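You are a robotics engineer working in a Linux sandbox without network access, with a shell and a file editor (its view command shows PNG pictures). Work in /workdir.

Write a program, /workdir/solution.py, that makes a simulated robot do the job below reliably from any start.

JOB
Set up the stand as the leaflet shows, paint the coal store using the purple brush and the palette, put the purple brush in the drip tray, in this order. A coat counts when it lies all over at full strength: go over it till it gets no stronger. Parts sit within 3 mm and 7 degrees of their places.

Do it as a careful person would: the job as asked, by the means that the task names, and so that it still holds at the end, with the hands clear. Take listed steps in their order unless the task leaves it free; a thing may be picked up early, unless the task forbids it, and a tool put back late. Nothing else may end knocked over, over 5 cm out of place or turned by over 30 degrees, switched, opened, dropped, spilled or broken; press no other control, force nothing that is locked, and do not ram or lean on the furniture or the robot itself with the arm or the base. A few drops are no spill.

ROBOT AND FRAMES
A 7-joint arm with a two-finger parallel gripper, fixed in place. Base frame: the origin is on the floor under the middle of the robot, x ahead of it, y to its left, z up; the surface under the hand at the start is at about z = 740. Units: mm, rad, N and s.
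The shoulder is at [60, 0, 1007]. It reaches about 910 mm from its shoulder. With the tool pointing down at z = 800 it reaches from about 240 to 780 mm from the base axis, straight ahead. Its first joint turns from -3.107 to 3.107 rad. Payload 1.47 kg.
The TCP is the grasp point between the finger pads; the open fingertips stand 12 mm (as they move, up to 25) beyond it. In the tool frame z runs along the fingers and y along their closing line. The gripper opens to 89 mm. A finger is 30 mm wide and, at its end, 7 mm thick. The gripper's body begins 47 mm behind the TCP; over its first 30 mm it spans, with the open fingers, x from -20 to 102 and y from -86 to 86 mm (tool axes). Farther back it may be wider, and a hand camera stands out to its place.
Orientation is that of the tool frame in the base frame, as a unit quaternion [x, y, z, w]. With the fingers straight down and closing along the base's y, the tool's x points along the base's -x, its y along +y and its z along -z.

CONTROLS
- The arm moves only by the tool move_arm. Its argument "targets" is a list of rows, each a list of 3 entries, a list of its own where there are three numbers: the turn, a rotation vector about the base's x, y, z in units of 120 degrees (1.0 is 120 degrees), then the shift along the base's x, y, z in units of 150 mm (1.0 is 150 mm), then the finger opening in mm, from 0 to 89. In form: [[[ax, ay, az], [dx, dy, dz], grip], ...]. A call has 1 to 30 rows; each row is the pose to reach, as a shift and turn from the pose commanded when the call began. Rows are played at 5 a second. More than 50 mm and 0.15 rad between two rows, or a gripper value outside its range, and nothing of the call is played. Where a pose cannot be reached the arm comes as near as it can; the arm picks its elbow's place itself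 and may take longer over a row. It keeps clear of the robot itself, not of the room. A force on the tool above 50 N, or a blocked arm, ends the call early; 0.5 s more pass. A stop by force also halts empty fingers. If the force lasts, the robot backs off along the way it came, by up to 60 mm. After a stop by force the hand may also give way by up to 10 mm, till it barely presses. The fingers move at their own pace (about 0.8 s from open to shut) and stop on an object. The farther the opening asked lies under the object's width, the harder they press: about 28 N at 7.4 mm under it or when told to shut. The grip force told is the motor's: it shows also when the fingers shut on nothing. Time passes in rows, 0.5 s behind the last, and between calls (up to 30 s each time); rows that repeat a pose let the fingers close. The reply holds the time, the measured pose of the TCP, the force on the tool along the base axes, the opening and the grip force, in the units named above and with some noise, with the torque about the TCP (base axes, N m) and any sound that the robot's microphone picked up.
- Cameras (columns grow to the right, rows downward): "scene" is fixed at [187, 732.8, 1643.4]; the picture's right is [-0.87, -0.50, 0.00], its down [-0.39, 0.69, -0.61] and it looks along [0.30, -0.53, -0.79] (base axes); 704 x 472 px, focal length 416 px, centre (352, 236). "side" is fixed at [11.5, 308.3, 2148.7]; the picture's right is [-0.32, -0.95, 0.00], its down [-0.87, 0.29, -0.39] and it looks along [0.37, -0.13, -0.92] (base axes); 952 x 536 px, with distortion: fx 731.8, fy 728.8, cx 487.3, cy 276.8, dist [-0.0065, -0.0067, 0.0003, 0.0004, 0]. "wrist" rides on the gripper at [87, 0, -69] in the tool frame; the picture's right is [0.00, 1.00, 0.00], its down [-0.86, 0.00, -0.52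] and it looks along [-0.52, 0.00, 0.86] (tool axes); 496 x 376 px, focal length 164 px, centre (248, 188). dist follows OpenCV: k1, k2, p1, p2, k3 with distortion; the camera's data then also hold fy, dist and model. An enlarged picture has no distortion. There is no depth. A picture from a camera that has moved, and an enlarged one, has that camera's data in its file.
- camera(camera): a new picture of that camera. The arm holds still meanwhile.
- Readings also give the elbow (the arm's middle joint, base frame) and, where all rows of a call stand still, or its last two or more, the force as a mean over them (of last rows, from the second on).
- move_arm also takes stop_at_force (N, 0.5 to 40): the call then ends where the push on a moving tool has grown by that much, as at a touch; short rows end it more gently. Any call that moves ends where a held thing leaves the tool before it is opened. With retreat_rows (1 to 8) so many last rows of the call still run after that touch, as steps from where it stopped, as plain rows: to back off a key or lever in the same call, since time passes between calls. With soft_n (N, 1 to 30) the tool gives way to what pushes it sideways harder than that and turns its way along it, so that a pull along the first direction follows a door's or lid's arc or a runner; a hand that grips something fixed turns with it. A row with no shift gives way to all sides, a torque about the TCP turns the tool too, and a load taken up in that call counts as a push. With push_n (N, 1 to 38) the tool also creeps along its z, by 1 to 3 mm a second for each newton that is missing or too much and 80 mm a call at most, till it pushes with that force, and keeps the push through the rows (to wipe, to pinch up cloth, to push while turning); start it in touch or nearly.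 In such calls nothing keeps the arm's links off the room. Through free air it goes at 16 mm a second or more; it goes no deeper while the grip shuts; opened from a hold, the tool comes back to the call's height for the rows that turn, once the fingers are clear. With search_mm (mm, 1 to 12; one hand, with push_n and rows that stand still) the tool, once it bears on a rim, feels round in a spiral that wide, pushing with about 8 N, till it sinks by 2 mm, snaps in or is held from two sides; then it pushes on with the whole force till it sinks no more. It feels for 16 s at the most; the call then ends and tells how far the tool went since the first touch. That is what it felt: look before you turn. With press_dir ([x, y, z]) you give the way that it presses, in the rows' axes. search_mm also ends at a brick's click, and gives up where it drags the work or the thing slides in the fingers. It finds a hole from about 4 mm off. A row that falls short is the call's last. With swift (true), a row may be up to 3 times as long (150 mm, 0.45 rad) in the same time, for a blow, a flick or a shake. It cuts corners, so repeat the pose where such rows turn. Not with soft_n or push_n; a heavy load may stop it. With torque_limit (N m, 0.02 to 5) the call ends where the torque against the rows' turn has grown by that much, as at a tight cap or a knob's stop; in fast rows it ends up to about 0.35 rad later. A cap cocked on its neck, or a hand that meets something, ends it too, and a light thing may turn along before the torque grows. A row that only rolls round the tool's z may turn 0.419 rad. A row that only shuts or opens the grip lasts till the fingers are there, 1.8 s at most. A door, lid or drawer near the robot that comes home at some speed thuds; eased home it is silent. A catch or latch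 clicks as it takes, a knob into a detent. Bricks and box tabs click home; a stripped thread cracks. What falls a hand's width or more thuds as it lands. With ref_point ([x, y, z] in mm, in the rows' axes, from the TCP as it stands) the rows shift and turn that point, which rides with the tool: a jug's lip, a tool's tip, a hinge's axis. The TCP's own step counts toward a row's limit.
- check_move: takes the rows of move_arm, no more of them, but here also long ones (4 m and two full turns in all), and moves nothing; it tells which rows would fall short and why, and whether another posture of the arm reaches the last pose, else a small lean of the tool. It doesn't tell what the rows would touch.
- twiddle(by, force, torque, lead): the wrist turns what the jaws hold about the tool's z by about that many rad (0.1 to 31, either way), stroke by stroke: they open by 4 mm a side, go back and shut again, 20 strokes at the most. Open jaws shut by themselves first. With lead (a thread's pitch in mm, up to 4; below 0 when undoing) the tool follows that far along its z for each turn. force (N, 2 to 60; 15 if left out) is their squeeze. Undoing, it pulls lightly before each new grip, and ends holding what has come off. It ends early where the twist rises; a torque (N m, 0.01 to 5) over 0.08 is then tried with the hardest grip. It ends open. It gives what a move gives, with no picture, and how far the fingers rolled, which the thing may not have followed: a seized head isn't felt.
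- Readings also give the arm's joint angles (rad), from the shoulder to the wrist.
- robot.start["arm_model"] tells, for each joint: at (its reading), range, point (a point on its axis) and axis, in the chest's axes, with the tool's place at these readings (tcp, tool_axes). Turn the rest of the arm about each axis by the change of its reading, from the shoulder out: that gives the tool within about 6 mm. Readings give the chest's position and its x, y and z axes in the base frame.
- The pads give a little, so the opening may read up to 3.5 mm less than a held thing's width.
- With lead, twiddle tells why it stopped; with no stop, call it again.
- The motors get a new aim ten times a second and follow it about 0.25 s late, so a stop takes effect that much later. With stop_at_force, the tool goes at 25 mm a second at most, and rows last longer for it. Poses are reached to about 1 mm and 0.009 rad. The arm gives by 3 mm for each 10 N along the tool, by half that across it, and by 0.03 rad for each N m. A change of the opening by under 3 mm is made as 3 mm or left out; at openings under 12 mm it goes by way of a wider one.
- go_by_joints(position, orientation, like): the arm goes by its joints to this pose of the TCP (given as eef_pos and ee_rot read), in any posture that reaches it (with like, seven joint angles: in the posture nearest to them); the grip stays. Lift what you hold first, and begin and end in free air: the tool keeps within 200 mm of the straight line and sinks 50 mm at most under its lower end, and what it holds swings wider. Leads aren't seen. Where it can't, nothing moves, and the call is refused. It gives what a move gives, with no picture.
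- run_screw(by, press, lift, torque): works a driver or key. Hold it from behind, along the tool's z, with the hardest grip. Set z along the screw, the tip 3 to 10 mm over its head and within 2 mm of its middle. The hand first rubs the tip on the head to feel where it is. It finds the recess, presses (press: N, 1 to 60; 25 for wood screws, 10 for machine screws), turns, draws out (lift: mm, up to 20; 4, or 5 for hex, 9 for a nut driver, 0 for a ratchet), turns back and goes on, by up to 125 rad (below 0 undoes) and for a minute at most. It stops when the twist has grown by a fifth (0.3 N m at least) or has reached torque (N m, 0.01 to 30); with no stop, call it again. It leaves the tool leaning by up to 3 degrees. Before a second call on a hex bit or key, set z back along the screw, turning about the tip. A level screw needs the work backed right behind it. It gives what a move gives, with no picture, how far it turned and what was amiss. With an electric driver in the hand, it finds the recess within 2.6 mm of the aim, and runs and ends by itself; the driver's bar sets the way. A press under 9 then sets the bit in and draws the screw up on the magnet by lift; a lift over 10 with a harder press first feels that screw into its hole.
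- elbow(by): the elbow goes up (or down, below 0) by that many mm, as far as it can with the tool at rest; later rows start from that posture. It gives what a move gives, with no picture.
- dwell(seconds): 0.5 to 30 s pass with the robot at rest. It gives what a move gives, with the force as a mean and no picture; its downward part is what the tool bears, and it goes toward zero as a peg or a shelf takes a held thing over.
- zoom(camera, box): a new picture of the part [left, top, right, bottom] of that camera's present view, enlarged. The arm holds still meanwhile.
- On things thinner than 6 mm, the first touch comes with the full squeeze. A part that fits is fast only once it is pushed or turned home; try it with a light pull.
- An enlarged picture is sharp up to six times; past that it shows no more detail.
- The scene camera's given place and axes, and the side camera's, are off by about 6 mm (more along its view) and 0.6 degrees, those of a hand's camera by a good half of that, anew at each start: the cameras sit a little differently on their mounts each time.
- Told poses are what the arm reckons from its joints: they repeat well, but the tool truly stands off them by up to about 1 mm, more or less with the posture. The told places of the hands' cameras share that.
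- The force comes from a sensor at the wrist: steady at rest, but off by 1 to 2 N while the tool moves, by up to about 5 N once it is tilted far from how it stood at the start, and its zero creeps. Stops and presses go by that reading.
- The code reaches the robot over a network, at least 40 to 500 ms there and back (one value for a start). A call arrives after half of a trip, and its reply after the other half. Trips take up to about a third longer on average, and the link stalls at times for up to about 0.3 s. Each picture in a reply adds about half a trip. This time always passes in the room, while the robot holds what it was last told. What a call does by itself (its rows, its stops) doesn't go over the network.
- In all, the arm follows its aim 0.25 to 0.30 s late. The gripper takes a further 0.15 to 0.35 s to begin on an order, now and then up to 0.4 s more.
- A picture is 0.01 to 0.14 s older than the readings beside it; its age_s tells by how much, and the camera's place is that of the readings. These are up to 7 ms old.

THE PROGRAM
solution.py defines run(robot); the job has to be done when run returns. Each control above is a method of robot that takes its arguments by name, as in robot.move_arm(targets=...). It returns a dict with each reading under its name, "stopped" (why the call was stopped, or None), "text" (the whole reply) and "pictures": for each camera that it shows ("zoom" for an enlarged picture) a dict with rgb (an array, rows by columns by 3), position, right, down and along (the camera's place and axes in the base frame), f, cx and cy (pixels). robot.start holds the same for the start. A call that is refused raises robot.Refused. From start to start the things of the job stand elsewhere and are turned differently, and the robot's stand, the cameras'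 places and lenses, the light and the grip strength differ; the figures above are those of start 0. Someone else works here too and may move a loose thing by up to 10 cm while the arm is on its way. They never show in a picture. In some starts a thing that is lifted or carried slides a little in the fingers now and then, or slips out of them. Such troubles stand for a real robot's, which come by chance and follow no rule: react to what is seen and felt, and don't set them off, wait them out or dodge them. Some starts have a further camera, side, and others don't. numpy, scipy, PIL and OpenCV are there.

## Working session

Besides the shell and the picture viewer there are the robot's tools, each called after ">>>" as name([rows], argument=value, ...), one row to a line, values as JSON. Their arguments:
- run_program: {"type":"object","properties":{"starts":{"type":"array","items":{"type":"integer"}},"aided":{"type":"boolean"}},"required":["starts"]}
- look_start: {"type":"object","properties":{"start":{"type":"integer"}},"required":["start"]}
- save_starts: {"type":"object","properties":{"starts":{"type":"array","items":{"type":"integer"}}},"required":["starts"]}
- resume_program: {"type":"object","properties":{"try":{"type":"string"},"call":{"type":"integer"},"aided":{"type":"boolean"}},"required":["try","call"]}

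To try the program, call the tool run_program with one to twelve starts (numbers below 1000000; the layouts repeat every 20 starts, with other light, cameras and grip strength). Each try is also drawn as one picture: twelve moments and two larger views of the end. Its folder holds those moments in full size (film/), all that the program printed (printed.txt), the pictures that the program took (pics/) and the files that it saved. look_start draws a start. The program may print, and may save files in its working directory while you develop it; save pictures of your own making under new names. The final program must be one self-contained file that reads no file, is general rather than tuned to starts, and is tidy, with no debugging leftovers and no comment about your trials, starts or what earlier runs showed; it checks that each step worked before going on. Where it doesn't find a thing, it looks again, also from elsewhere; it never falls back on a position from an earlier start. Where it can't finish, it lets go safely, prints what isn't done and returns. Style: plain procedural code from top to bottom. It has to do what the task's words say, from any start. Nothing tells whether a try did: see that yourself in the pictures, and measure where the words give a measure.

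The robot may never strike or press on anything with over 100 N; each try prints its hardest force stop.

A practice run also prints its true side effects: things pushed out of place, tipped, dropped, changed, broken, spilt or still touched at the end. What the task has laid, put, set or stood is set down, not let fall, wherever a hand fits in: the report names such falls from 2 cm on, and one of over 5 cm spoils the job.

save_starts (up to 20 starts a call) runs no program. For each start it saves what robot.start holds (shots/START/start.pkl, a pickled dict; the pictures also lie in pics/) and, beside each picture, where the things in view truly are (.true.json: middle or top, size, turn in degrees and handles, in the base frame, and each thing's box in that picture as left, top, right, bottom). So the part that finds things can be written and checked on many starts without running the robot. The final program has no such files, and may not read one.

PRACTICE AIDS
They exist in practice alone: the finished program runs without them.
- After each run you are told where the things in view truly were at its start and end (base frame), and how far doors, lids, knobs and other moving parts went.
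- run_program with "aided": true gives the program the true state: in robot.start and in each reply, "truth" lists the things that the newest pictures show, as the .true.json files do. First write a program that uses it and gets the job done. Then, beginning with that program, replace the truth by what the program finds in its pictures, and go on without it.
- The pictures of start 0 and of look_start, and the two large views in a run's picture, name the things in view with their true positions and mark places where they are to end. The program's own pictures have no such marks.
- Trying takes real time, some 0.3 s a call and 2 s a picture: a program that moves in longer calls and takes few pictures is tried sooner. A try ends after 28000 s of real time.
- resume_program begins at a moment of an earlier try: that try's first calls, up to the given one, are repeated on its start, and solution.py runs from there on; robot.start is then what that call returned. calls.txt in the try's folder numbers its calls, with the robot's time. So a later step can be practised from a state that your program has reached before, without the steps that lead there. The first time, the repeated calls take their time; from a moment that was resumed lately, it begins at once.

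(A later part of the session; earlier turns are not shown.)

>>> run_program(starts=[12], aided=true)

```text
start 12: the program ran to its end; ended at 299 s after 156 calls; force stops 0; side effects: none; picture: runs/014_start12/film.png
truly, at the start (base frame, mm): stubby brown paint pot middle [285.0, 454.0, 775.0], turned 169.0 degrees; stubby red paint pot middle [277.0, 328.0, 775.0], turned -80.0 degrees; stubby cream paint pot middle [463.0, 487.0, 775.0], turned -147.0 degrees; stubby grey paint pot middle [363.0, 543.0, 775.0], turned 83.0 degrees; thimble cup middle [554.0, 70.0, 753.0], turned -120.0 degrees; thimble cup middle [366.0, 54.0, 753.0], turned -1.0 degrees; brush washing beaker middle [502.0, 559.0, 764.0], turned 87.0 degrees; dabbing sponge middle [300.0, 544.0, 755.0], turned 72.0 degrees; wooden painting handle middle [292.0, -19.0, 768.0], turned 168.0 degrees; model cradle middle [476.0, -40.0, 747.0], turned 164.0 degrees; coal store middle [651.0, -18.0, 774.0], turned 158.0 degrees; palette middle [395.0, -38.0, 749.0], turned -101.0 degrees; red round brush middle [332.0, 372.0, 756.0], turned 1.0 degrees; red round brush middle [374.0, 372.0, 756.0], turned 1.0 degrees; purple brush middle [374.0, 166.0, 756.0], turned 1.0 degrees; drip tray top [290.0, 189.0, 744.0], turned -94.0 degrees
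truly, at the end (base frame, mm): stubby brown paint pot middle [285.0, 454.0, 775.0], turned 169.0 degrees; stubby red paint pot middle [277.0, 328.0, 775.0], turned -80.0 degrees; stubby cream paint pot middle [463.0, 487.0, 775.0], turned -147.0 degrees; stubby grey paint pot middle [363.0, 543.0, 775.0], turned 83.0 degrees; thimble cup middle [554.0, 70.0, 753.0], turned -120.0 degrees; thimble cup middle [366.0, 54.0, 753.0], turned -1.0 degrees; brush washing beaker middle [502.0, 559.0, 764.0], turned 87.0 degrees; dabbing sponge middle [300.0, 544.0, 755.0], turned 72.0 degrees; wooden painting handle middle [292.0, -19.0, 768.0], turned 168.0 degrees; model cradle middle [476.0, -40.0, 747.0], turned 164.0 degrees; coal store middle [651.0, -18.0, 774.0], turned 158.0 degrees; palette middle [395.0, -38.0, 749.0], turned -101.0 degrees; red round brush middle [332.0, 372.0, 756.0], turned 1.0 degrees; red round brush middle [374.0, 372.0, 756.0], turned 1.0 degrees; purple brush middle [374.0, 166.0, 756.0], turned 1.0 degrees; drip tray top [290.0, 189.0, 744.0], turned -94.0 degrees
```

```bash
cd /workdir && cat runs/014_start12/log.txt
```

```text
[4.9] after swing [-0.1  0.1 -0.3]
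[22.7] 0.12 2 mean [-0.1   0.1  -0.36] sd [0.   0.   0.06] x: [-0.1 -0.1 -0.1 -0.1 -0.1 -0.1 -0.1 -0.1 -0.1 -0.1 -0.1 -0.1 -0.1 -0.1]
[40.3] 0.2 2 mean [-0.1   0.09 -0.4 ] sd [0.   0.03 0.1 ] x: [-0.1 -0.1 -0.1 -0.1 -0.1 -0.1 -0.1 -0.1 -0.1 -0.1 -0.1 -0.1 -0.1 -0.1]
[58.2] 0.3 2 mean [-0.1   0.09 -0.45] sd [0.   0.03 0.15] x: [-0.1 -0.1 -0.1 -0.1 -0.1 -0.1 -0.1 -0.1 -0.1 -0.1 -0.1 -0.1 -0.1 -0.1]
[75.8] 0.5 2 mean [-0.1   0.1  -0.55] sd [0.   0.   0.25] x: [-0.1 -0.1 -0.1 -0.1 -0.1 -0.1 -0.1 -0.1 -0.1 -0.1 -0.1 -0.1 -0.1 -0.1]
[93.7] 1 2 mean [ 0.01  0.16 -0.16] sd [0.09 0.12 0.12] x: [ 0.   0.   0.  -0.1  0.  -0.1  0.   0.2  0.   0.   0.2  0.   0.  -0.1]
[111.7] 3 2 mean [-0.21 -0.01 -0.08] sd [0.21 0.14 0.23] x: [-0.2 -0.3 -0.6 -0.3 -0.2 -0.1 -0.4 -0.3 -0.4 -0.3 -0.1  0.2  0.   0.1]
[129.4] 20 2 mean [0.05 0.01 0.02] sd [0.29 0.21 0.19] x: [ 0.   0.3 -0.5  0.2  0.3 -0.3  0.2  0.3 -0.5  0.3  0.3  0.   0.3 -0.2]
[164.0] 1 8 mean [-0.19 -0.25 -0.16] sd [0.08 0.09 0.08] x: [-0.3 -0.2 -0.2 -0.4 -0.1 -0.1 -0.2 -0.2 -0.2 -0.2 -0.2 -0.1 -0.2 -0.1]
[257.6] 3 29 mean [-0.14 -0.15 -0.23] sd [0.15 0.11 0.14] x: [-0.1 -0.1  0.1 -0.1 -0.2 -0.3 -0.3 -0.5  0.  -0.1  0.1 -0.2 -0.2 -0.1]
[272.4] creep [[ -0.2  -0.3   0.1   0.1   0.    0.1   0.2   0.1   0.3   0.2]
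 [  0.   -0.3  -0.2   0.1  -0.1   0.2   0.    0.1   0.    0.3]
 [ -3.8  -8.4 -11.6 -16.1 -20.7 -24.6 -28.1 -32.4 -36.5 -40.2]]
[285.2] up [[  0.2   0.2   0.   -0.2  -0.1   0.1  -0.3   0.4   0.5   0.3]
 [  0.3   0.3   0.    0.3   0.1   0.1   0.    0.2   0.2   0.1]
 [-37.2 -34.2 -31.5 -28.3 -25.3 -22.4 -19.2 -16.3 -13.2 -10.2]]
[298.5] guarded [[ -0.2  -0.1   0.1  -0.4   0.    0.1  -0.1   0.1]
 [  0.1  -0.1   0.3  -0.1   0.1   0.1   0.    0.1]
 [-20.5 -30.2 -40.9 -50.9 -60.2 -70.7 -80.6 -90.5]]
```

```bash
cd /workdir && ls && ls dev && cat build.sh && cat dev/p1_base.py
```

```text
build.sh
dev
lg.sh
mont.py
pics
runs
shots
solution.py
start0
sv
hook.py
kin.py
lib0.py
off.py
p1_base.py
p2_stand.py
p3_parts.py
p4_room.py
p5_hands.py
p7_run.py
r_noise.py
t_cal.py
t_col.py
t_det.py
t_det2.py
t_det3.py
t_leaf.py
t_mos.py
t_plan.py
t_sweep.py
truthlib.py
util.py
cd /workdir; cat dev/p1_base.py dev/p2_stand.py dev/p3_parts.py dev/p4_room.py dev/p5_hands.py $(ls dev/p6_*.py 2>/dev/null) ${1:-dev/p7_run.py} dev/hook.py > solution.py; python3 -c "import ast;ast.parse(open('/workdir/solution.py').read())"
"""Set up the painting stand, paint the coal store's taped gable, lay the brush in the drip tray.

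Poses are 4x4 matrices; lengths are in mm and angles in degrees (joint angles in rad).
The stand's frame has its origin on the table under the stand's middle, with x to the
right and y to the back as the leaflet draws it.
"""
from functools import lru_cache
from itertools import product
from types import SimpleNamespace

import cv2
import numpy as np
from scipy.optimize import least_squares
from scipy.spatial import ConvexHull
from scipy.spatial.transform import Rotation

S = SimpleNamespace()  # what is known about the robot and the room


class Trouble(Exception):
    """A step did not work."""


# ---------------------------------------------------------------- geometry

inv = np.linalg.inv
norm = np.linalg.norm


def pose(x=0, y=0, z=0, rx=0, ry=0, rz=0):
    """A shift and a turn, the turn given as a rotation vector."""
    T = np.eye(4)
    T[:3, :3] = Rotation.from_rotvec([rx, ry, rz], degrees=True).as_matrix()
    T[:3, 3] = x, y, z
    return T


def apply(T, points):
    return np.asarray(points, float) @ np.swapaxes(T[..., :3, :3], -1, -2) + T[..., None, :3, 3] \
        if T.ndim > 2 else np.asarray(points, float) @ T[:3, :3].T + T[:3, 3]


def turn_of(T):
    return Rotation.from_matrix(T[..., :3, :3]).as_rotvec(degrees=True)


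def bearing(v):
    return np.degrees(np.arctan2(v[1], v[0]))


def raised(T, dz):
    return pose(z=dz) @ T


def hand(heading, tilt=0):
    """Fingers down, the camera's side towards heading, then leaning that way by tilt."""
    return pose(rz=heading) @ pose(ry=-tilt) @ pose(rx=180)


def ring(r, z, x=0, y=0, n=48):
    a = np.arange(n) * 2 * np.pi / n
    return np.c_[x + r * np.cos(a), y + r * np.sin(a), np.full(n, z)]


def oblong(w, d, z, x=0, y=0):
    return np.array([[x + i * w / 2, y + j * d / 2, z] for i, j in ((-1, -1), (1, -1), (1, 1), (-1, 1))])


def block(w, d, z0, z1, x=0, y=0):
    return np.vstack([oblong(w, d, z0, x, y), oblong(w, d, z1, x, y)])


def turned(*profile, n=48):
    return np.vstack([ring(r, z, n=n) for r, z in profile])


def make_shape(solids, marks=(), step=2.5):
    """Convex solids, with closed lines marked on their tops, as points along their edges.

    An edge row holds: point, direction, the two faces' normals, 0 smooth / 1 sharp / 2 mark.
    """
    planes, edges = [], []
    for corners in solids:
        hull = ConvexHull(corners)
        planes.append(np.unique(hull.equations.round(4), axis=0))
        for i, others in enumerate(hull.neighbors):
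            for k, j in enumerate(others):
                n1, n2 = hull.equations[[i, j], :3]
                if i < j and n1 @ n2 < 0.9999:
                    edges.append((*corners[np.delete(hull.simplices[i], k)], n1, n2, n1 @ n2 < 0.78))
    for line in marks:
        edges += [(a, b, (0, 0, 1), (0, 0, 1), 2) for a, b in zip(line, np.roll(line, -1, 0))]
    rows = []
    for a, b, n1, n2, kind in edges:
        n = max(1, round(norm(b - a) / step))
        rows += [np.r_[a + (b - a) * (i + 0.5) / n, (b - a) / norm(b - a), n1, n2, kind] for i in range(n)]
    return SimpleNamespace(solids=solids, planes=planes, edges=np.array(rows))


# ---------------------------------------------------------------- the things' shapes

TABLE_Z = 740
STAND_TOP = 22
STAND = make_shape(
    [block(304, 156, 0, STAND_TOP)],
    [ring(r, STAND_TOP, x, y, n) for r, x, y, n in (
        (17.4, -90, 50, 32), (17.4, -30, 50, 32), (17.4, 30, 50, 32), (17.4, 90, 50, 32),
        (13.4, -126, -10, 28), (13.4, -126, -56, 28), (22.4, -62, -32, 40), (17.3, 0, -44, 32),
        (4.7, 130, 8, 16), (4.7, 130, -48, 16))]
    + [oblong(21.2, 33.2, STAND_TOP, -134, 50), oblong(43.1, 53.1, STAND_TOP, 62, -32)], step=4)
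POT = make_shape([turned((17, 0), (17, 44), (16, 48), (13, 52)), turned((13, 52), (13, 69), (12.2, 70))])
CUP = make_shape([turned((12, 0), (14.8, 26))], [ring(13.4, 26)])
BEAKER = make_shape([turned((21.9, 0), (22, 48))], [ring(19, 48)])
SPONGE = make_shape([block(20, 32, 0, 29)])
HANDLE = make_shape([turned((17, 0), (17, 45), (16, 48.3)), block(12, 12, 48.3, 55.8)], step=1.5)
PALETTE = make_shape([block(42, 52, 0, 16)], [ring(12.9, 18)])
CRADLE = make_shape([block(54, 68, 0, 14)], [oblong(47.4, 61.4, 14), oblong(13, 13, 10)])
STORE = make_shape([block(46, 58, 0, 7), block(44, 57, 7, 50),
                    np.vstack([oblong(49, 60, 50.3), oblong(0.2, 60, 67.4)])])
TRAY = make_shape([block(180, 50, 10, 12)], step=4)
LEAFLET = make_shape([apply(pose(z=16, rx=59), block(416, 292, -3, 0, y=146))], step=8)
# A brush runs along its z, from the handle's end at -75 to the tip at 75.
BRUSH = make_shape([turned((3.2, -75), (4.25, -73.7), (4.4, -45), (4.95, -5), (4.2, 36.5), n=32),
                    turned((3.8, 36.5), (3.3, 61), n=32)])


# ---------------------------------------------------------------- the arm

def read(reply):
    S.reply = reply
    S.tool = pose(*reply["eef_pos"], *Rotation.from_quat(reply["ee_rot"]).as_rotvec(degrees=True))
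    S.joints = np.array(reply["joint angles"])
    S.width = reply["width"]
    return reply


def learn_arm(start):
    model = start["arm_model"]
    axes, origin = np.array(start["chest axes"]).T, np.array(start["chest position"])
    S.axes = np.array(model["axis"]) @ axes.T
    S.axes /= norm(S.axes, axis=1, keepdims=True)
    S.pivots = np.array(model["point"]) @ axes.T + origin
    S.rest_joints, S.limits = np.array(model["at"]), np.array(model["range"])
    turn = Rotation.from_matrix(axes @ np.array(model["tool_axes"]).T).as_rotvec(degrees=True)
    S.rest_tool = pose(*axes @ model["tcp"] + origin, *turn)


def forward(q):
    """Tool poses, joint axes and joint places for rows of joint angles."""
    T = np.tile(np.eye(4), (len(q), 1, 1))
    axes, pivots = [], []
    for j in range(7):
        axes.append(T[:, :3, :3] @ S.axes[j])
        pivots.append(T[:, :3, :3] @ S.pivots[j] + T[:, :3, 3])
        T[:, :3, :3] = T[:, :3, :3] @ Rotation.from_rotvec(np.outer(q[:, j] - S.rest_joints[j], S.axes[j])).as_matrix()
        T[:, :3, 3] = pivots[-1] - T[:, :3, :3] @ S.pivots[j]
    return T @ S.rest_tool, np.stack(axes, 1), np.stack(pivots, 1)


def inverse(goals, near=None):
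    """Elbow-up joint angles for tool poses, and whether each is reached with room to spare."""
    goals = np.reshape(goals, (-1, 4, 4))
    if near is None:
        q = np.tile([0, 0.2, 0, 2.1, 0, 0.85, 0], (len(goals), 1))
        q[:, 0] = bearing_from_shoulder(goals[:, :3, 3].T) * np.pi / 180
        D = inv(forward(q)[0]) @ goals
        q[:, 6] = np.arctan2(D[:, 1, 0] - D[:, 0, 1], D[:, 0, 0] + D[:, 1, 1])
    else:
        q = np.broadcast_to(near, (len(goals), 7))
    low, high = S.limits[:, 0] + [.1, .1, .1, .55, .1, .1, .2], S.limits[:, 1] - [.1, .1, .1, .08, .1, .1, .2]
    for i in range(24):
        T, axes, pivots = forward(q)
        error = np.c_[(goals - T)[:, :3, 3] / 300, np.radians(turn_of(goals @ inv(T)))]
        J = np.concatenate([np.cross(axes, T[:, None, :3, 3] - pivots) / 300, axes], 2)
        wish = -q * [0, 0, 0.4, 0, 0.03, 0, 0] * (i < 18)
        rest = error - np.einsum("nj,njk->nk", wish, J)
        step = wish + (J @ np.linalg.solve(J.swapaxes(1, 2) @ J + 1e-3 * np.eye(6), rest[..., None]))[..., 0]
        q = np.clip(q + step / np.maximum(1, abs(step).max(1, keepdims=True) / 0.4), low, high)
    return q, norm(error, axis=1) < 0.003


def bearing_from_shoulder(p):
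    return bearing([p[0] - S.pivots[0, 0], p[1] - S.pivots[0, 1]])


def play(rows, **options):
    """Play rows of (turn, shift) with the present finger opening."""
    targets = [[(np.asarray(turn) / 120).tolist(), (np.asarray(shift) / 150).tolist(), float(S.grip)]
               for turn, shift in rows]
    return read(S.robot.move_arm(targets=targets, **options))["stopped"]


def move(goal, step=30, **options):
    """Go straight to a pose; return why the move was stopped, if it was."""
    shift, turn = (goal - S.tool)[:3, 3], turn_of(goal @ inv(S.tool))
    if norm(turn) < 0.5:
        turn = 0 * turn
    n = int(np.clip(np.ceil(max(norm(shift) / step, norm(turn) / 6)), 1, 29))
    return play([(turn * min(i, n) / n, shift * min(i, n) / n) for i in range(1, n + 2)], **options)


def fingers(opening):
    S.grip = np.clip(opening, 0, 89)
    play([(np.zeros(3), np.zeros(3))] * 3)


def swing(goal, q):
    """Go to a pose by the joints."""
    try:
        stopped = read(S.robot.go_by_joints(position=goal[:3, 3].tolist(), like=q.tolist(),
                                            orientation=Rotation.from_matrix(goal[:3, :3]).as_quat().tolist()))["stopped"]
    except S.robot.Refused as refusal:
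        raise Trouble(f"the arm cannot go there ({refusal})")
    read(S.robot.dwell(seconds=0.5))
    if stopped:
        raise Trouble(stopped)


def tip_reach(opening):
    """How far the fingertips stand beyond the TCP: the fingers swing on 55 mm links."""
    return np.sqrt(55 ** 2 - (opening / 2 - 9) ** 2) - 30


def gripper_solids(opening):
    """The fingers and the gripper's body in the tool's frame."""
    profile = (0, 0), (7, 0), (12.5, -18), (18, -42), (32, -64), (0, -64)
    return [np.array([[x, side * (opening / 2 + y), tip_reach(opening) + z] for y, z in profile for x in (-15.5, 15.5)])
            for side in (-1, 1)] + [block(42, max(100, opening + 84), -150, -46)]


# ---------------------------------------------------------------- pictures

NOMINAL_CAMERA = pose(86.6, 0, -69.3) @ pose(ry=-31.08) @ pose(rz=90)


def picture(raw, mount=None):
    """A picture with its camera's pose; mount is given for the camera on the hand."""
    frame = np.eye(4)
    frame[:3] = np.c_[raw["right"], raw["down"], raw["along"], raw["position"]]
    pic = SimpleNamespace(rgb=raw["rgb"], f=raw["f"], centre=np.array([raw["cx"], raw["cy"]]) - 0.5,
                          frame=frame, blockers=[])
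    if mount is not None:
        pic.tool = frame @ inv(NOMINAL_CAMERA)
        pic.tool[:3, 3] = S.tool[:3, 3]
        pic.frame = pic.tool @ mount
        pic.blockers = [ConvexHull(apply(pic.tool, solid)).equations for solid in gripper_solids(S.width)]
    return pic


def zoom(u, v, times):
    w, h = 248 / times, 188 / times
    u, v = float(np.clip(u, w, 496 - w)), float(np.clip(v, h, 376 - h))
    return picture(S.robot.zoom(camera="wrist", box=[u - w, v - h, u + w, v + h])["pictures"]["zoom"], S.mount)


def photo(points, margin=10):
    """The largest picture from the hand that shows these points with a margin around them."""
    local = apply(inv(S.tool @ S.mount), np.reshape(points, (-1, 3)))
    local = np.vstack([local + [margin, margin, 0], local - [margin, margin, 0]])
    uv = np.clip(164 * local[:, :2] / np.maximum(local[:, 2:], 10) + [248, 188], 0, [496, 376])
    times = np.clip(min([496, 376] / (np.ptp(uv, axis=0) + 1)), 1, 6)
    return zoom(*(uv.min(0) + uv.max(0)) / 2, times)


def project(pic, points):
    local = (points - pic.frame[:3, 3]) @ pic.frame[:3, :3]
    return pic.f * local[..., :2] / np.maximum(local[..., 2:], 1e-3) + pic.centre


def sample(image, uv):
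    uv = np.clip(uv, -9, 9999).astype(np.float32)
    return cv2.remap(image, uv[..., 0], uv[..., 1], cv2.INTER_LINEAR)


def in_view(pic, uv, border=3):
    return ((uv > border) & (uv < np.array(pic.rgb.shape[1::-1]) - 1 - border)).all(-1)


def hidden(points, eye, solids, grow):
    """Which points have one of the convex solids, grown by so much, between them and the eye."""
    result = np.zeros(len(points), bool)
    for planes in solids:
        a = points @ planes[:, :3].T + planes[:, 3] - grow
        b = eye @ planes[:, :3].T + planes[:, 3] - grow
        t = a / (a - b + 1e-9)
        enter, leave = np.where(a > 0, np.where(b > 0, 9, t), 0), np.where((a <= 0) & (b > 0), t, 1)
        result |= enter.max(1) < leave.min(1)
    return result


def placed_planes(shape, T):
    return [planes @ inv(T) for planes in shape.planes]


def seen_edges(shape, T, pic, blockers=()):
    """The edge points that a picture should show, their pixels and the edges' normals there."""
    eye = apply(inv(T), pic.frame[:3, 3])
    E = shape.edges
    faces = [((eye - E[:, :3]) * E[:, k:k + 3]).sum(1) > 0 for k in (6, 9)]
    E = E[np.where(E[:, 12] > 0, faces[0] | faces[1], faces[0] != faces[1])]
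    E = E[(E[:, 12] == 2) | ~hidden(E[:, :3], eye, shape.planes, -0.15)]
    points = apply(T, E[:, :3])
    uv = project(pic, points)
    along = project(pic, apply(T, E[:, :3] + E[:, 3:6])) - uv
    keep = in_view(pic, uv) & ~hidden(points, pic.frame[:3, 3], [*pic.blockers, *blockers], 1.0)
    along = along[keep] / (norm(along[keep], axis=1, keepdims=True) + 1e-9)
    return points[keep], uv[keep], along[:, ::-1] * [-1, 1]


def edge_field(rgb, blur):
    """Edge direction (as the doubled angle), of length near 1 on a clear edge and 0 elsewhere."""
    image = cv2.GaussianBlur(rgb.astype(np.float32), (0, 0), 0.8)
    gx, gy = cv2.Scharr(image, -1, 1, 0) / 32, cv2.Scharr(image, -1, 0, 1) / 32
    xx, yy, xy = (gx * gx).sum(2), (gy * gy).sum(2), (gx * gy).sum(2)
    field = np.dstack([xx - yy, 2 * xy]) / (xx + yy + 12)[..., None]
    return cv2.GaussianBlur(field, (0, 0), blur) if blur else field


def doubled(normals):
    return np.c_[normals[:, 0] ** 2 - normals[:, 1] ** 2, 2 * normals[:, 0] * normals[:, 1]]


def edge_offsets(pic, uv, normals, reach):
    """How far along each normal the strongest edge lies, in pixels, and a weight for it."""
    steps = np.arange(-reach - 1, reach + 1.1, 0.5)
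    line = uv[:, None] + steps[:, None] * normals[:, None]
    light = cv2.GaussianBlur((pic.rgb.astype(np.float32) / 255) ** 2.2, (0, 0), 0.7)
    profile = sum(sample(light, line + k * normals[:, None, ::-1] * [1, -1]) for k in (-1.5, 0, 1.5)) / 3
    slope = norm(profile[:, 2:] - profile[:, :-2], axis=2) * 116 / (profile.mean((1, 2))[:, None] + 0.003) ** 0.55
    k, i = slope[:, 1:-1].argmax(1) + 1, np.arange(len(uv))
    a, b, c = slope[i, k - 1], slope[i, k], slope[i, k + 1]
    offsets = steps[k + 1] + np.clip(0.25 * (a - c) / np.minimum(a - 2 * b + c, -1e-6), -0.25, 0.25)
    return offsets, np.clip((b - 1.5) / 4, 0, 1) * (b >= a) * (b >= c) * in_view(pic, uv, reach + 2)


def fit(shape, T, pics, spread, about=None, blockers=(), search=True):
    """Lay a shape's edges on the pictures' edges.

    The pose may change by about spread (three shifts, three turns) in the frame about.
    Returns the pose and the share of the edges that are really there.
    """
    about = T if about is None else about
    basis = np.diag(spread)[np.flatnonzero(spread)].astype(float)
    local = inv(about) @ T

    def posed(x):
        return about @ pose(*x @ basis) @ local

    def views(x):
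        for pic in pics:
            points, uv, normals = seen_edges(shape, posed(x), pic, blockers)
            if len(points) > 5:
                nudges = [posed(x + 0.01 * e) @ inv(posed(x)) for e in np.eye(len(x))]
                yield pic, uv, normals, np.stack([(project(pic, apply(N, points)) - uv) / 0.01 for N in nudges])

    x = np.zeros(len(basis))
    if search:
        rng = np.random.default_rng(0)
        tries = rng.uniform(-1, 1, (3000, len(x)))
        data = [(edge_field(pic.rgb, 1.5), uv[::k], doubled(normals[::k]), J[:, ::k])
                for pic, uv, normals, J in views(x) for k in [len(uv) // 130 + 1]]
        for jitter in (0.1, 0.04, 0.015, 0):
            score = sum(np.einsum("tnk,nk->t", sample(field, uv + np.tensordot(tries, J, 1)), directions)
                        for field, uv, directions, J in data) / max(1, sum(len(d[1]) for d in data))
            best = tries[np.argsort(0.015 * (tries ** 2).sum(1) - score)[:25]]
            tries = np.vstack([best, np.repeat(best, 30, 0) + rng.normal(0, jitter, (750, len(x)))])
        x = best[0]
    for reach in (4, 3, 2, 2):
        data = [(*edge_offsets(pic, uv, normals, reach), np.einsum("dnk,nk->nd", J, normals))
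                for pic, uv, normals, J in views(x)]
        if not data:
            return T, 0.0
        offsets, weights, J = map(np.concatenate, zip(*data))
        dx = np.zeros(len(x))
        for _ in range(5):
            w = weights / (1 + ((offsets - J @ dx) / (0.3 * reach)) ** 2)
            dx = np.linalg.solve(J.T * w @ J + 6 * np.eye(len(x)), J.T * w @ offsets - 6 * x)
        x = x + dx
    return posed(x), float(np.mean(weights * (abs(offsets - J @ dx) < 1.2)))


def plan_view(pic, frame, xs, ys, z):
    """A picture as seen from straight above at height z of a frame, and where it is valid."""
    if not hasattr(pic, "clear"):
        pic.clear = np.zeros(pic.rgb.shape[:2], np.uint8)
        pic.clear[3:-3, 3:-3] = 1
        if pic.blockers:
            v, u = np.mgrid[:pic.rgb.shape[0]:4, :pic.rgb.shape[1]:4]
            rays = np.c_[(np.c_[u.ravel(), v.ravel()] - pic.centre) / pic.f, np.ones(u.size)]
            free = ~hidden(apply(pic.frame, 400 * rays), pic.frame[:3, 3], pic.blockers, 3)
            pic.clear &= cv2.resize(free.reshape(u.shape).astype(np.uint8), pic.clear.shape[::-1])
    grid = (inv(pic.frame) @ frame @ pose(xs[0], ys[0], z))[:3, [0, 1, 3]] * [xs[1] - xs[0], ys[1] - ys[0], 1]
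    lens = np.array([[pic.f, 0, pic.centre[0]], [0, pic.f, pic.centre[1]], [0, 0, 1]])
    image, clear = (cv2.warpPerspective(a, lens @ grid, (len(xs), len(ys)), flags=cv2.INTER_LINEAR | cv2.WARP_INVERSE_MAP)
                    for a in (pic.rgb, pic.clear))
    ahead = np.add.outer(grid[2, 1] * np.arange(len(ys)), grid[2, 0] * np.arange(len(xs))) > -grid[2, 2]
    return image, (cv2.erode(clear, np.ones((5, 5))) > 0) & ahead


def log_colour(rgb):
    """Brightness, redness and blueness, as logarithms."""
    r, g, b = np.moveaxis(np.log(np.asarray(rgb, np.float32) + 4), -1, 0)
    return np.stack([(r + g + b) / 3, r - g, b - g], -1)
```

```bash
cd /workdir && cat dev/p2_stand.py dev/p3_parts.py
```

```text
# ---------------------------------------------------------------- finding the stand

def overhead(target, height, sideways=0, tilts=(10, 20, 30, 40, 0)):
    """A reachable pose and posture with the hand's camera over a point, or as near as it gets."""
    heading = bearing_from_shoulder(target)
    out = pose(rz=heading)[:3, 0]
    goals = []
    for back, tilt in product((0, -40, 40, -80, 80, 130, 180, 240, 300), tilts):
        T = pose(rz=heading) @ pose(ry=-tilt) @ hand(sideways)
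        T[:3, 3] = target + [0, 0, height] - back * out - (T @ NOMINAL_CAMERA)[:3, 3]
        goals.append(T)
    q, ok = inverse(goals)
    if not ok.any():
        raise Trouble("no pose to look from")
    return goals[ok.argmax()], q[ok.argmax()]


def stand_guesses(pics):
    """Places where something of the stand's colour and size lies, the likeliest first."""
    xs = np.arange(-1000, 1000, 5.0)
    guesses = []
    for pic in pics:
        image, valid = plan_view(pic, pose(z=TABLE_Z), xs, xs, STAND_TOP)
        colour = log_colour(image)
        colour -= np.median(colour[valid], axis=0)
        wood = (valid & (colour[..., 2] < -0.16) & (colour[..., 1] > -0.03) & (colour[..., 0] > -0.3)).astype(np.float32)
        for yaw in range(0, 180, 5):
            kernel = np.zeros((81, 81), np.float32)
            for w, d, value in ((350, 200, -1.0), (304, 156, 1.0)):
                cv2.fillConvexPoly(kernel, np.int32(apply(pose(rz=yaw), oblong(w, d, 0))[:, :2] / 5 + 40.5), value)
            _, score, _, (i, j) = cv2.minMaxLoc(cv2.filter2D(wood, -1, kernel) / (kernel > 0).sum())
            guesses.append((score, xs[i], xs[j], yaw))
    distinct = []
    for score, x, y, yaw in sorted(guesses, reverse=True):
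        if score > 0.25 and all(norm(T[:2, 3] - [x, y]) > 80 for T in distinct):
            distinct.append(pose(x, y, TABLE_Z, rz=yaw))
    return distinct[:3]


def find_stand():
    pics = [picture(raw, S.mount if name == "wrist" else None) for name, raw in S.robot.start["pictures"].items()]
    for heading in (None, 0, 50, -50, 100, -100):
        if heading is not None:
            swing(*overhead(apply(pose(rz=heading), [550, 0, TABLE_Z]), 460))
            pics = [zoom(248, 188, 1)]
        for guess in stand_guesses(pics):
            swing(*overhead(guess[:3, 3], 420))
            pic = photo(apply(guess, STAND.solids[0]), 70)
            guess = min(stand_guesses([pic]) or [guess], key=lambda T: norm((T - guess)[:3, 3]))
            fits = [fit(STAND, guess @ pose(rz=yaw), [pic], (18, 18, 4, 0, 0, 7)) for yaw in (0, 180)]
            S.stand, share = max(fits, key=lambda found: found[1])
            note("stand", [round(f[1], 2) for f in fits], S.stand[:3, 3], bearing(S.stand[:, 0]))
            if share > 0.6:
                return
    raise Trouble("the stand was not found")


def calibrate():
    """Find how the camera really sits on the hand, from views of the stand all round."""
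    pics, poses = [], []
    for sideways, tilt, x in ((-140, 10, 0), (-70, -20, 60), (0, 25, 0), (70, -20, -60), (140, 10, 0)):
        goal, q = overhead(apply(S.stand, [x, -70, 0]), 330, sideways, (tilt, tilt + 10, tilt + 20, tilt + 30))
        swing(goal, q)
        pic = photo(apply(S.stand, STAND.solids[0]), 15)
        T, share = fit(STAND, S.stand, [pic], (12, 12, 6, 0, 0, 2))
        note("calibration view", share, T[:3, 3])
        if share > 0.5:
            pics.append(pic)
            poses.append(T)
    if len(pics) < 3:
        raise Trouble("the stand cannot be seen well enough")
    for reach in (3, 2):
        marks = []
        for pic, T in zip(pics, poses):
            points, uv, normals = seen_edges(STAND, T, pic)
            offsets, weights = edge_offsets(pic, uv, normals, reach)
            marks.append((apply(inv(T), points), uv + offsets[:, None] * normals, normals * weights[:, None]))

        def misfit(x):
            stand = S.stand @ pose(*x[6:9], rz=x[9])
            rows = [[(stand[2, 3] - TABLE_Z) * 2]]
            for pic, (points, uv, normals) in zip(pics, marks):
                pic.frame = pic.tool @ S.mount @ pose(*x[:6])
                rows.append(((project(pic, apply(stand, points)) - uv) * normals).sum(1))
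            return np.concatenate(rows)

        x = least_squares(misfit, np.zeros(10), loss="soft_l1", f_scale=0.4).x
        note("calibration", x, np.median(abs(misfit(x))))
        misfit(x)
        S.mount, S.stand = S.mount @ pose(*x[:6]), S.stand @ pose(*x[6:9], rz=x[9])
        poses = [S.stand] * len(pics)
    note("mount", S.mount[:3, 3], turn_of(inv(NOMINAL_CAMERA) @ S.mount), "stand", S.stand[:3, 3], bearing(S.stand[:, 0]))
    return pics


def survey(spots):
    """Pictures of the table from high over several spots of the stand's frame."""
    pics = []
    for x, y in spots:
        swing(*overhead(apply(S.stand, [x, y, 0]), 420))
        pics += [zoom(u, v, 2.1) for u in (140, 356) for v in (60, 200)]
    return pics


# ---------------------------------------------------------------- finding the parts

def part(name, shape, level, probe, colour, place=None, period=0, grips=(), grip_z=0, sinks=0):
    """A loose thing.

    level: height of its outline; probe, colour: a ring on it and that ring's colour against the
    stand's wood; place: where its foot belongs in the stand's frame; period: the turn after which
    it looks the same (0 if round); grips: (heading, width) pairs; sinks: the depth of its socket.
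    """
    return SimpleNamespace(**locals(), T=None, seated=False)


def all_round(width):
    return [(heading, width) for heading in range(0, 360, 15)]


def part_list():
    """The parts in the leaflet's order."""
    pots = [part(f"{name} pot", POT, 69, ring(7, 70), colour, (x, 50, 8), 0, all_round(34), 42, 14)
            for name, x, colour in (("brown", -90, (-0.91, 0.34, 0.09)), ("red", -30, (-0.52, 0.66, -0.02)),
                                    ("cream", 30, (0.27, -0.14, 0.15)), ("grey", 90, (-0.16, -0.18, 0.37)))]
    cups = [part("thimble cup", CUP, 26, ring(13, 24), (-0.75, -0.69, 0.31), (-126, y, 10), 0, all_round(29), 20, 12)
            for y in (-10, -56)]
    return pots + [
        part("sponge", SPONGE, 29, ring(6, 29), (-0.26, -0.48, -0.62), (-134, 50, 10), 180,
             [(0, 32), (180, 32), (90, 20), (270, 20)], 20, 12),
        *cups,
        part("palette", PALETTE, 16, ring(9, 18), (-0.55, 0.66, -0.29), (62, -32, 14), 180,
             [(0, 52), (180, 52), (90, 42), (270, 42)], 10, 8),
        part("beaker", BEAKER, 48, ring(20.5, 48), (0.2, -0.19, 0.34), (-62, -32, 10), 0, all_round(44), 38, 12),
        part("handle", HANDLE, 46, ring(12, 48), (-0.13, 0.05, 0.01), (0, -44, 4), 90, all_round(34), 40, 18),
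        part("cradle", CRADLE, 14, ring(17, 10), (-0.78, -0.07, 0.32), (0, -44, 52.3), 180,
             [(0, 68), (180, 68), (90, 54), (270, 54)], 7, 8.7),
        part("coal store", STORE, 52, ring(12, 58), (-0.75, -0.16, 0.43), (0, -44, 62.3), 180,
             [(0, 60), (180, 60), (90, 49), (270, 49)], 45, 4)]


def colour_at(pics, points):
    """The colour of some points in the pictures that show them, leaving out glare."""
    seen = []
    for pic in pics:
        uv = project(pic, points)
        keep = in_view(pic, uv) & ~hidden(points, pic.frame[:3, 3], pic.blockers, 1)
        seen.append(log_colour(sample(pic.rgb, uv[None])[0, keep]))
    seen = np.vstack(seen)
    return np.median(seen[seen[:, 0] <= np.quantile(seen[:, 0], 0.6)], axis=0) if len(seen) else np.full(3, 9.0)


def colour_gap(colour, item):
    weights = np.array([0.4, 1, 1])
    return norm((colour - S.wood - item.colour) * weights, axis=-1) / (0.6 + norm(item.colour * weights))


def layer(pics, xs, ys, z):
    """The edges and the colours that the pictures agree on at one height."""
    field, colour, count = (np.zeros((len(ys), len(xs), k), np.float32) for k in (2, 3, 1))
    for pic in pics:
        image, valid = plan_view(pic, S.stand, xs, ys, z)
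        x, y, w, h = cv2.boundingRect(valid.astype(np.uint8))
        if w:
            box = np.s_[y:y + h, x:x + w]
            field[box] += edge_field(image[box], 0.7) * valid[box][..., None]
            colour[box] += image[box] * valid[box][..., None]
            count[box] += valid[box][..., None]
    return field / (count + 0.5), log_colour(colour / np.maximum(count, 1))


def candidates(item, pics, xs, ys, count=3):
    """The poses where a part's outline and colour fit the pictures best."""
    key = item.level, xs[0], ys[0], *map(id, pics)
    if S.layer[0] != key:
        S.layer = key, layer(pics, xs, ys, item.level)
    field, colour = S.layer[1]
    step = xs[1] - xs[0]
    E = item.shape.edges
    E = E[(abs(E[:, 2] - item.level) < 2.5) & (abs(E[:, 5]) < 0.6) & ((E[:, 12] > 0) | (abs(E[:, 5]) < 0.01))]
    half = int(norm(E[:, :2], axis=1).max() / step) + 2

    def spread_over(image, points, weights):
        kernel = np.zeros((2 * half + 1,) * 2, np.float32)
        np.add.at(kernel, tuple(np.rint(points[:, 1::-1] / step + half).astype(int).T), weights / len(points))
        return cv2.filter2D(np.ascontiguousarray(image), -1, kernel, borderType=cv2.BORDER_CONSTANT)

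    yaws = range(-20, 21) if item.period == 360 else range(0, 180, 4) if item.period == 180 else [0]
    scores = [sum(spread_over(field[..., k], apply(pose(rz=yaw), E[:, :3]), doubled(apply(pose(rz=yaw + 90), E[:, 3:6]))[:, k])
                  for k in (0, 1)) for yaw in yaws]
    mean = np.dstack([spread_over(colour[..., k], item.probe, 1) for k in range(3)])
    score = np.max(scores, axis=0) - np.maximum(colour_gap(mean, item) - 0.08, 0)
    found = []
    for _ in range(count):
        _, best, _, (i, j) = cv2.minMaxLoc(score)
        if best > 0.1:
            found.append(S.stand @ pose(xs[i], ys[j], rz=yaws[np.argmax([s[j, i] for s in scores])]))
        cv2.circle(score, (i, j), int(20 / step), -1, -1)
    return found


def best_views(pics, shape, T, count=4):
    """The pictures that show the most of a shape, and show it largest."""
    worth = [len(seen_edges(shape, T, pic)[0]) * (pic.f / norm((pic.frame - T)[:3, 3])) ** 0.5
             if in_view(pic, project(pic, T[:3, 3]), -200) else 0 for pic in pics]
    return [pics[i] for i in np.argsort(worth)[::-1][:count] if worth[i] > 0]


def others(item):
    return [other for other in S.things if other is not item and other.T is not None]


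def blockers_of(item, near):
    """The solids that may hide something near a point."""
    return [planes for other in others(item) if norm(other.T[:2, 3] - near[:2]) < 150
            for planes in placed_planes(other.shape, other.T)]


def refit(item, T, pics, reach=4):
    """Fit a part that stands upright near T."""
    turn = 0 if not item.period else 45 if item.period == 90 else 1.5 * reach
    return fit(item.shape, T, best_views(pics, item.shape, T), (reach, reach, 0.7, 0, 0, turn),
               blockers=blockers_of(item, T[:3, 3]))


def locate(item, pics, xs, ys):
    """Look for a part in the pictures; True if it was found."""
    item.T, best = None, 0.42
    for T in candidates(item, pics, xs, ys):
        if all(norm((T - other.T)[:3, 3]) > 20 for other in others(item)):
            T, share = refit(item, T, pics)
            share -= 1.5 * max(0, colour_gap(colour_at(pics, apply(T, item.probe)), item) - 0.12)
            note("  candidate", item.name, share, (inv(S.stand) @ T)[:3, 3], bearing((inv(S.stand) @ T)[:, 0]))
            if share > best:
                item.T, best = T, share
    return item.T is not None


def find_leaflet(pics):
    board = part("leaflet", LEAFLET, 15, ring(10, 16, y=20), (0.35, -0.17, 0.3), period=360)
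    guesses = candidates(board, pics, np.arange(-400, 400, 1.5), np.arange(90, 300, 1.5))
    fits = [fit(LEAFLET, T, best_views(pics, LEAFLET, T, 6), (25, 3, 0, 0, 0, 1)) for T in guesses]
    note("leaflet", [(round(s, 2), (inv(S.stand) @ T)[:2, 3], round(bearing((inv(S.stand) @ T)[:, 0]))) for T, s in fits])
    if not fits:
        raise Trouble("the leaflet was not found")
    S.leaflet = max(fits, key=lambda found: found[1])[0]
```

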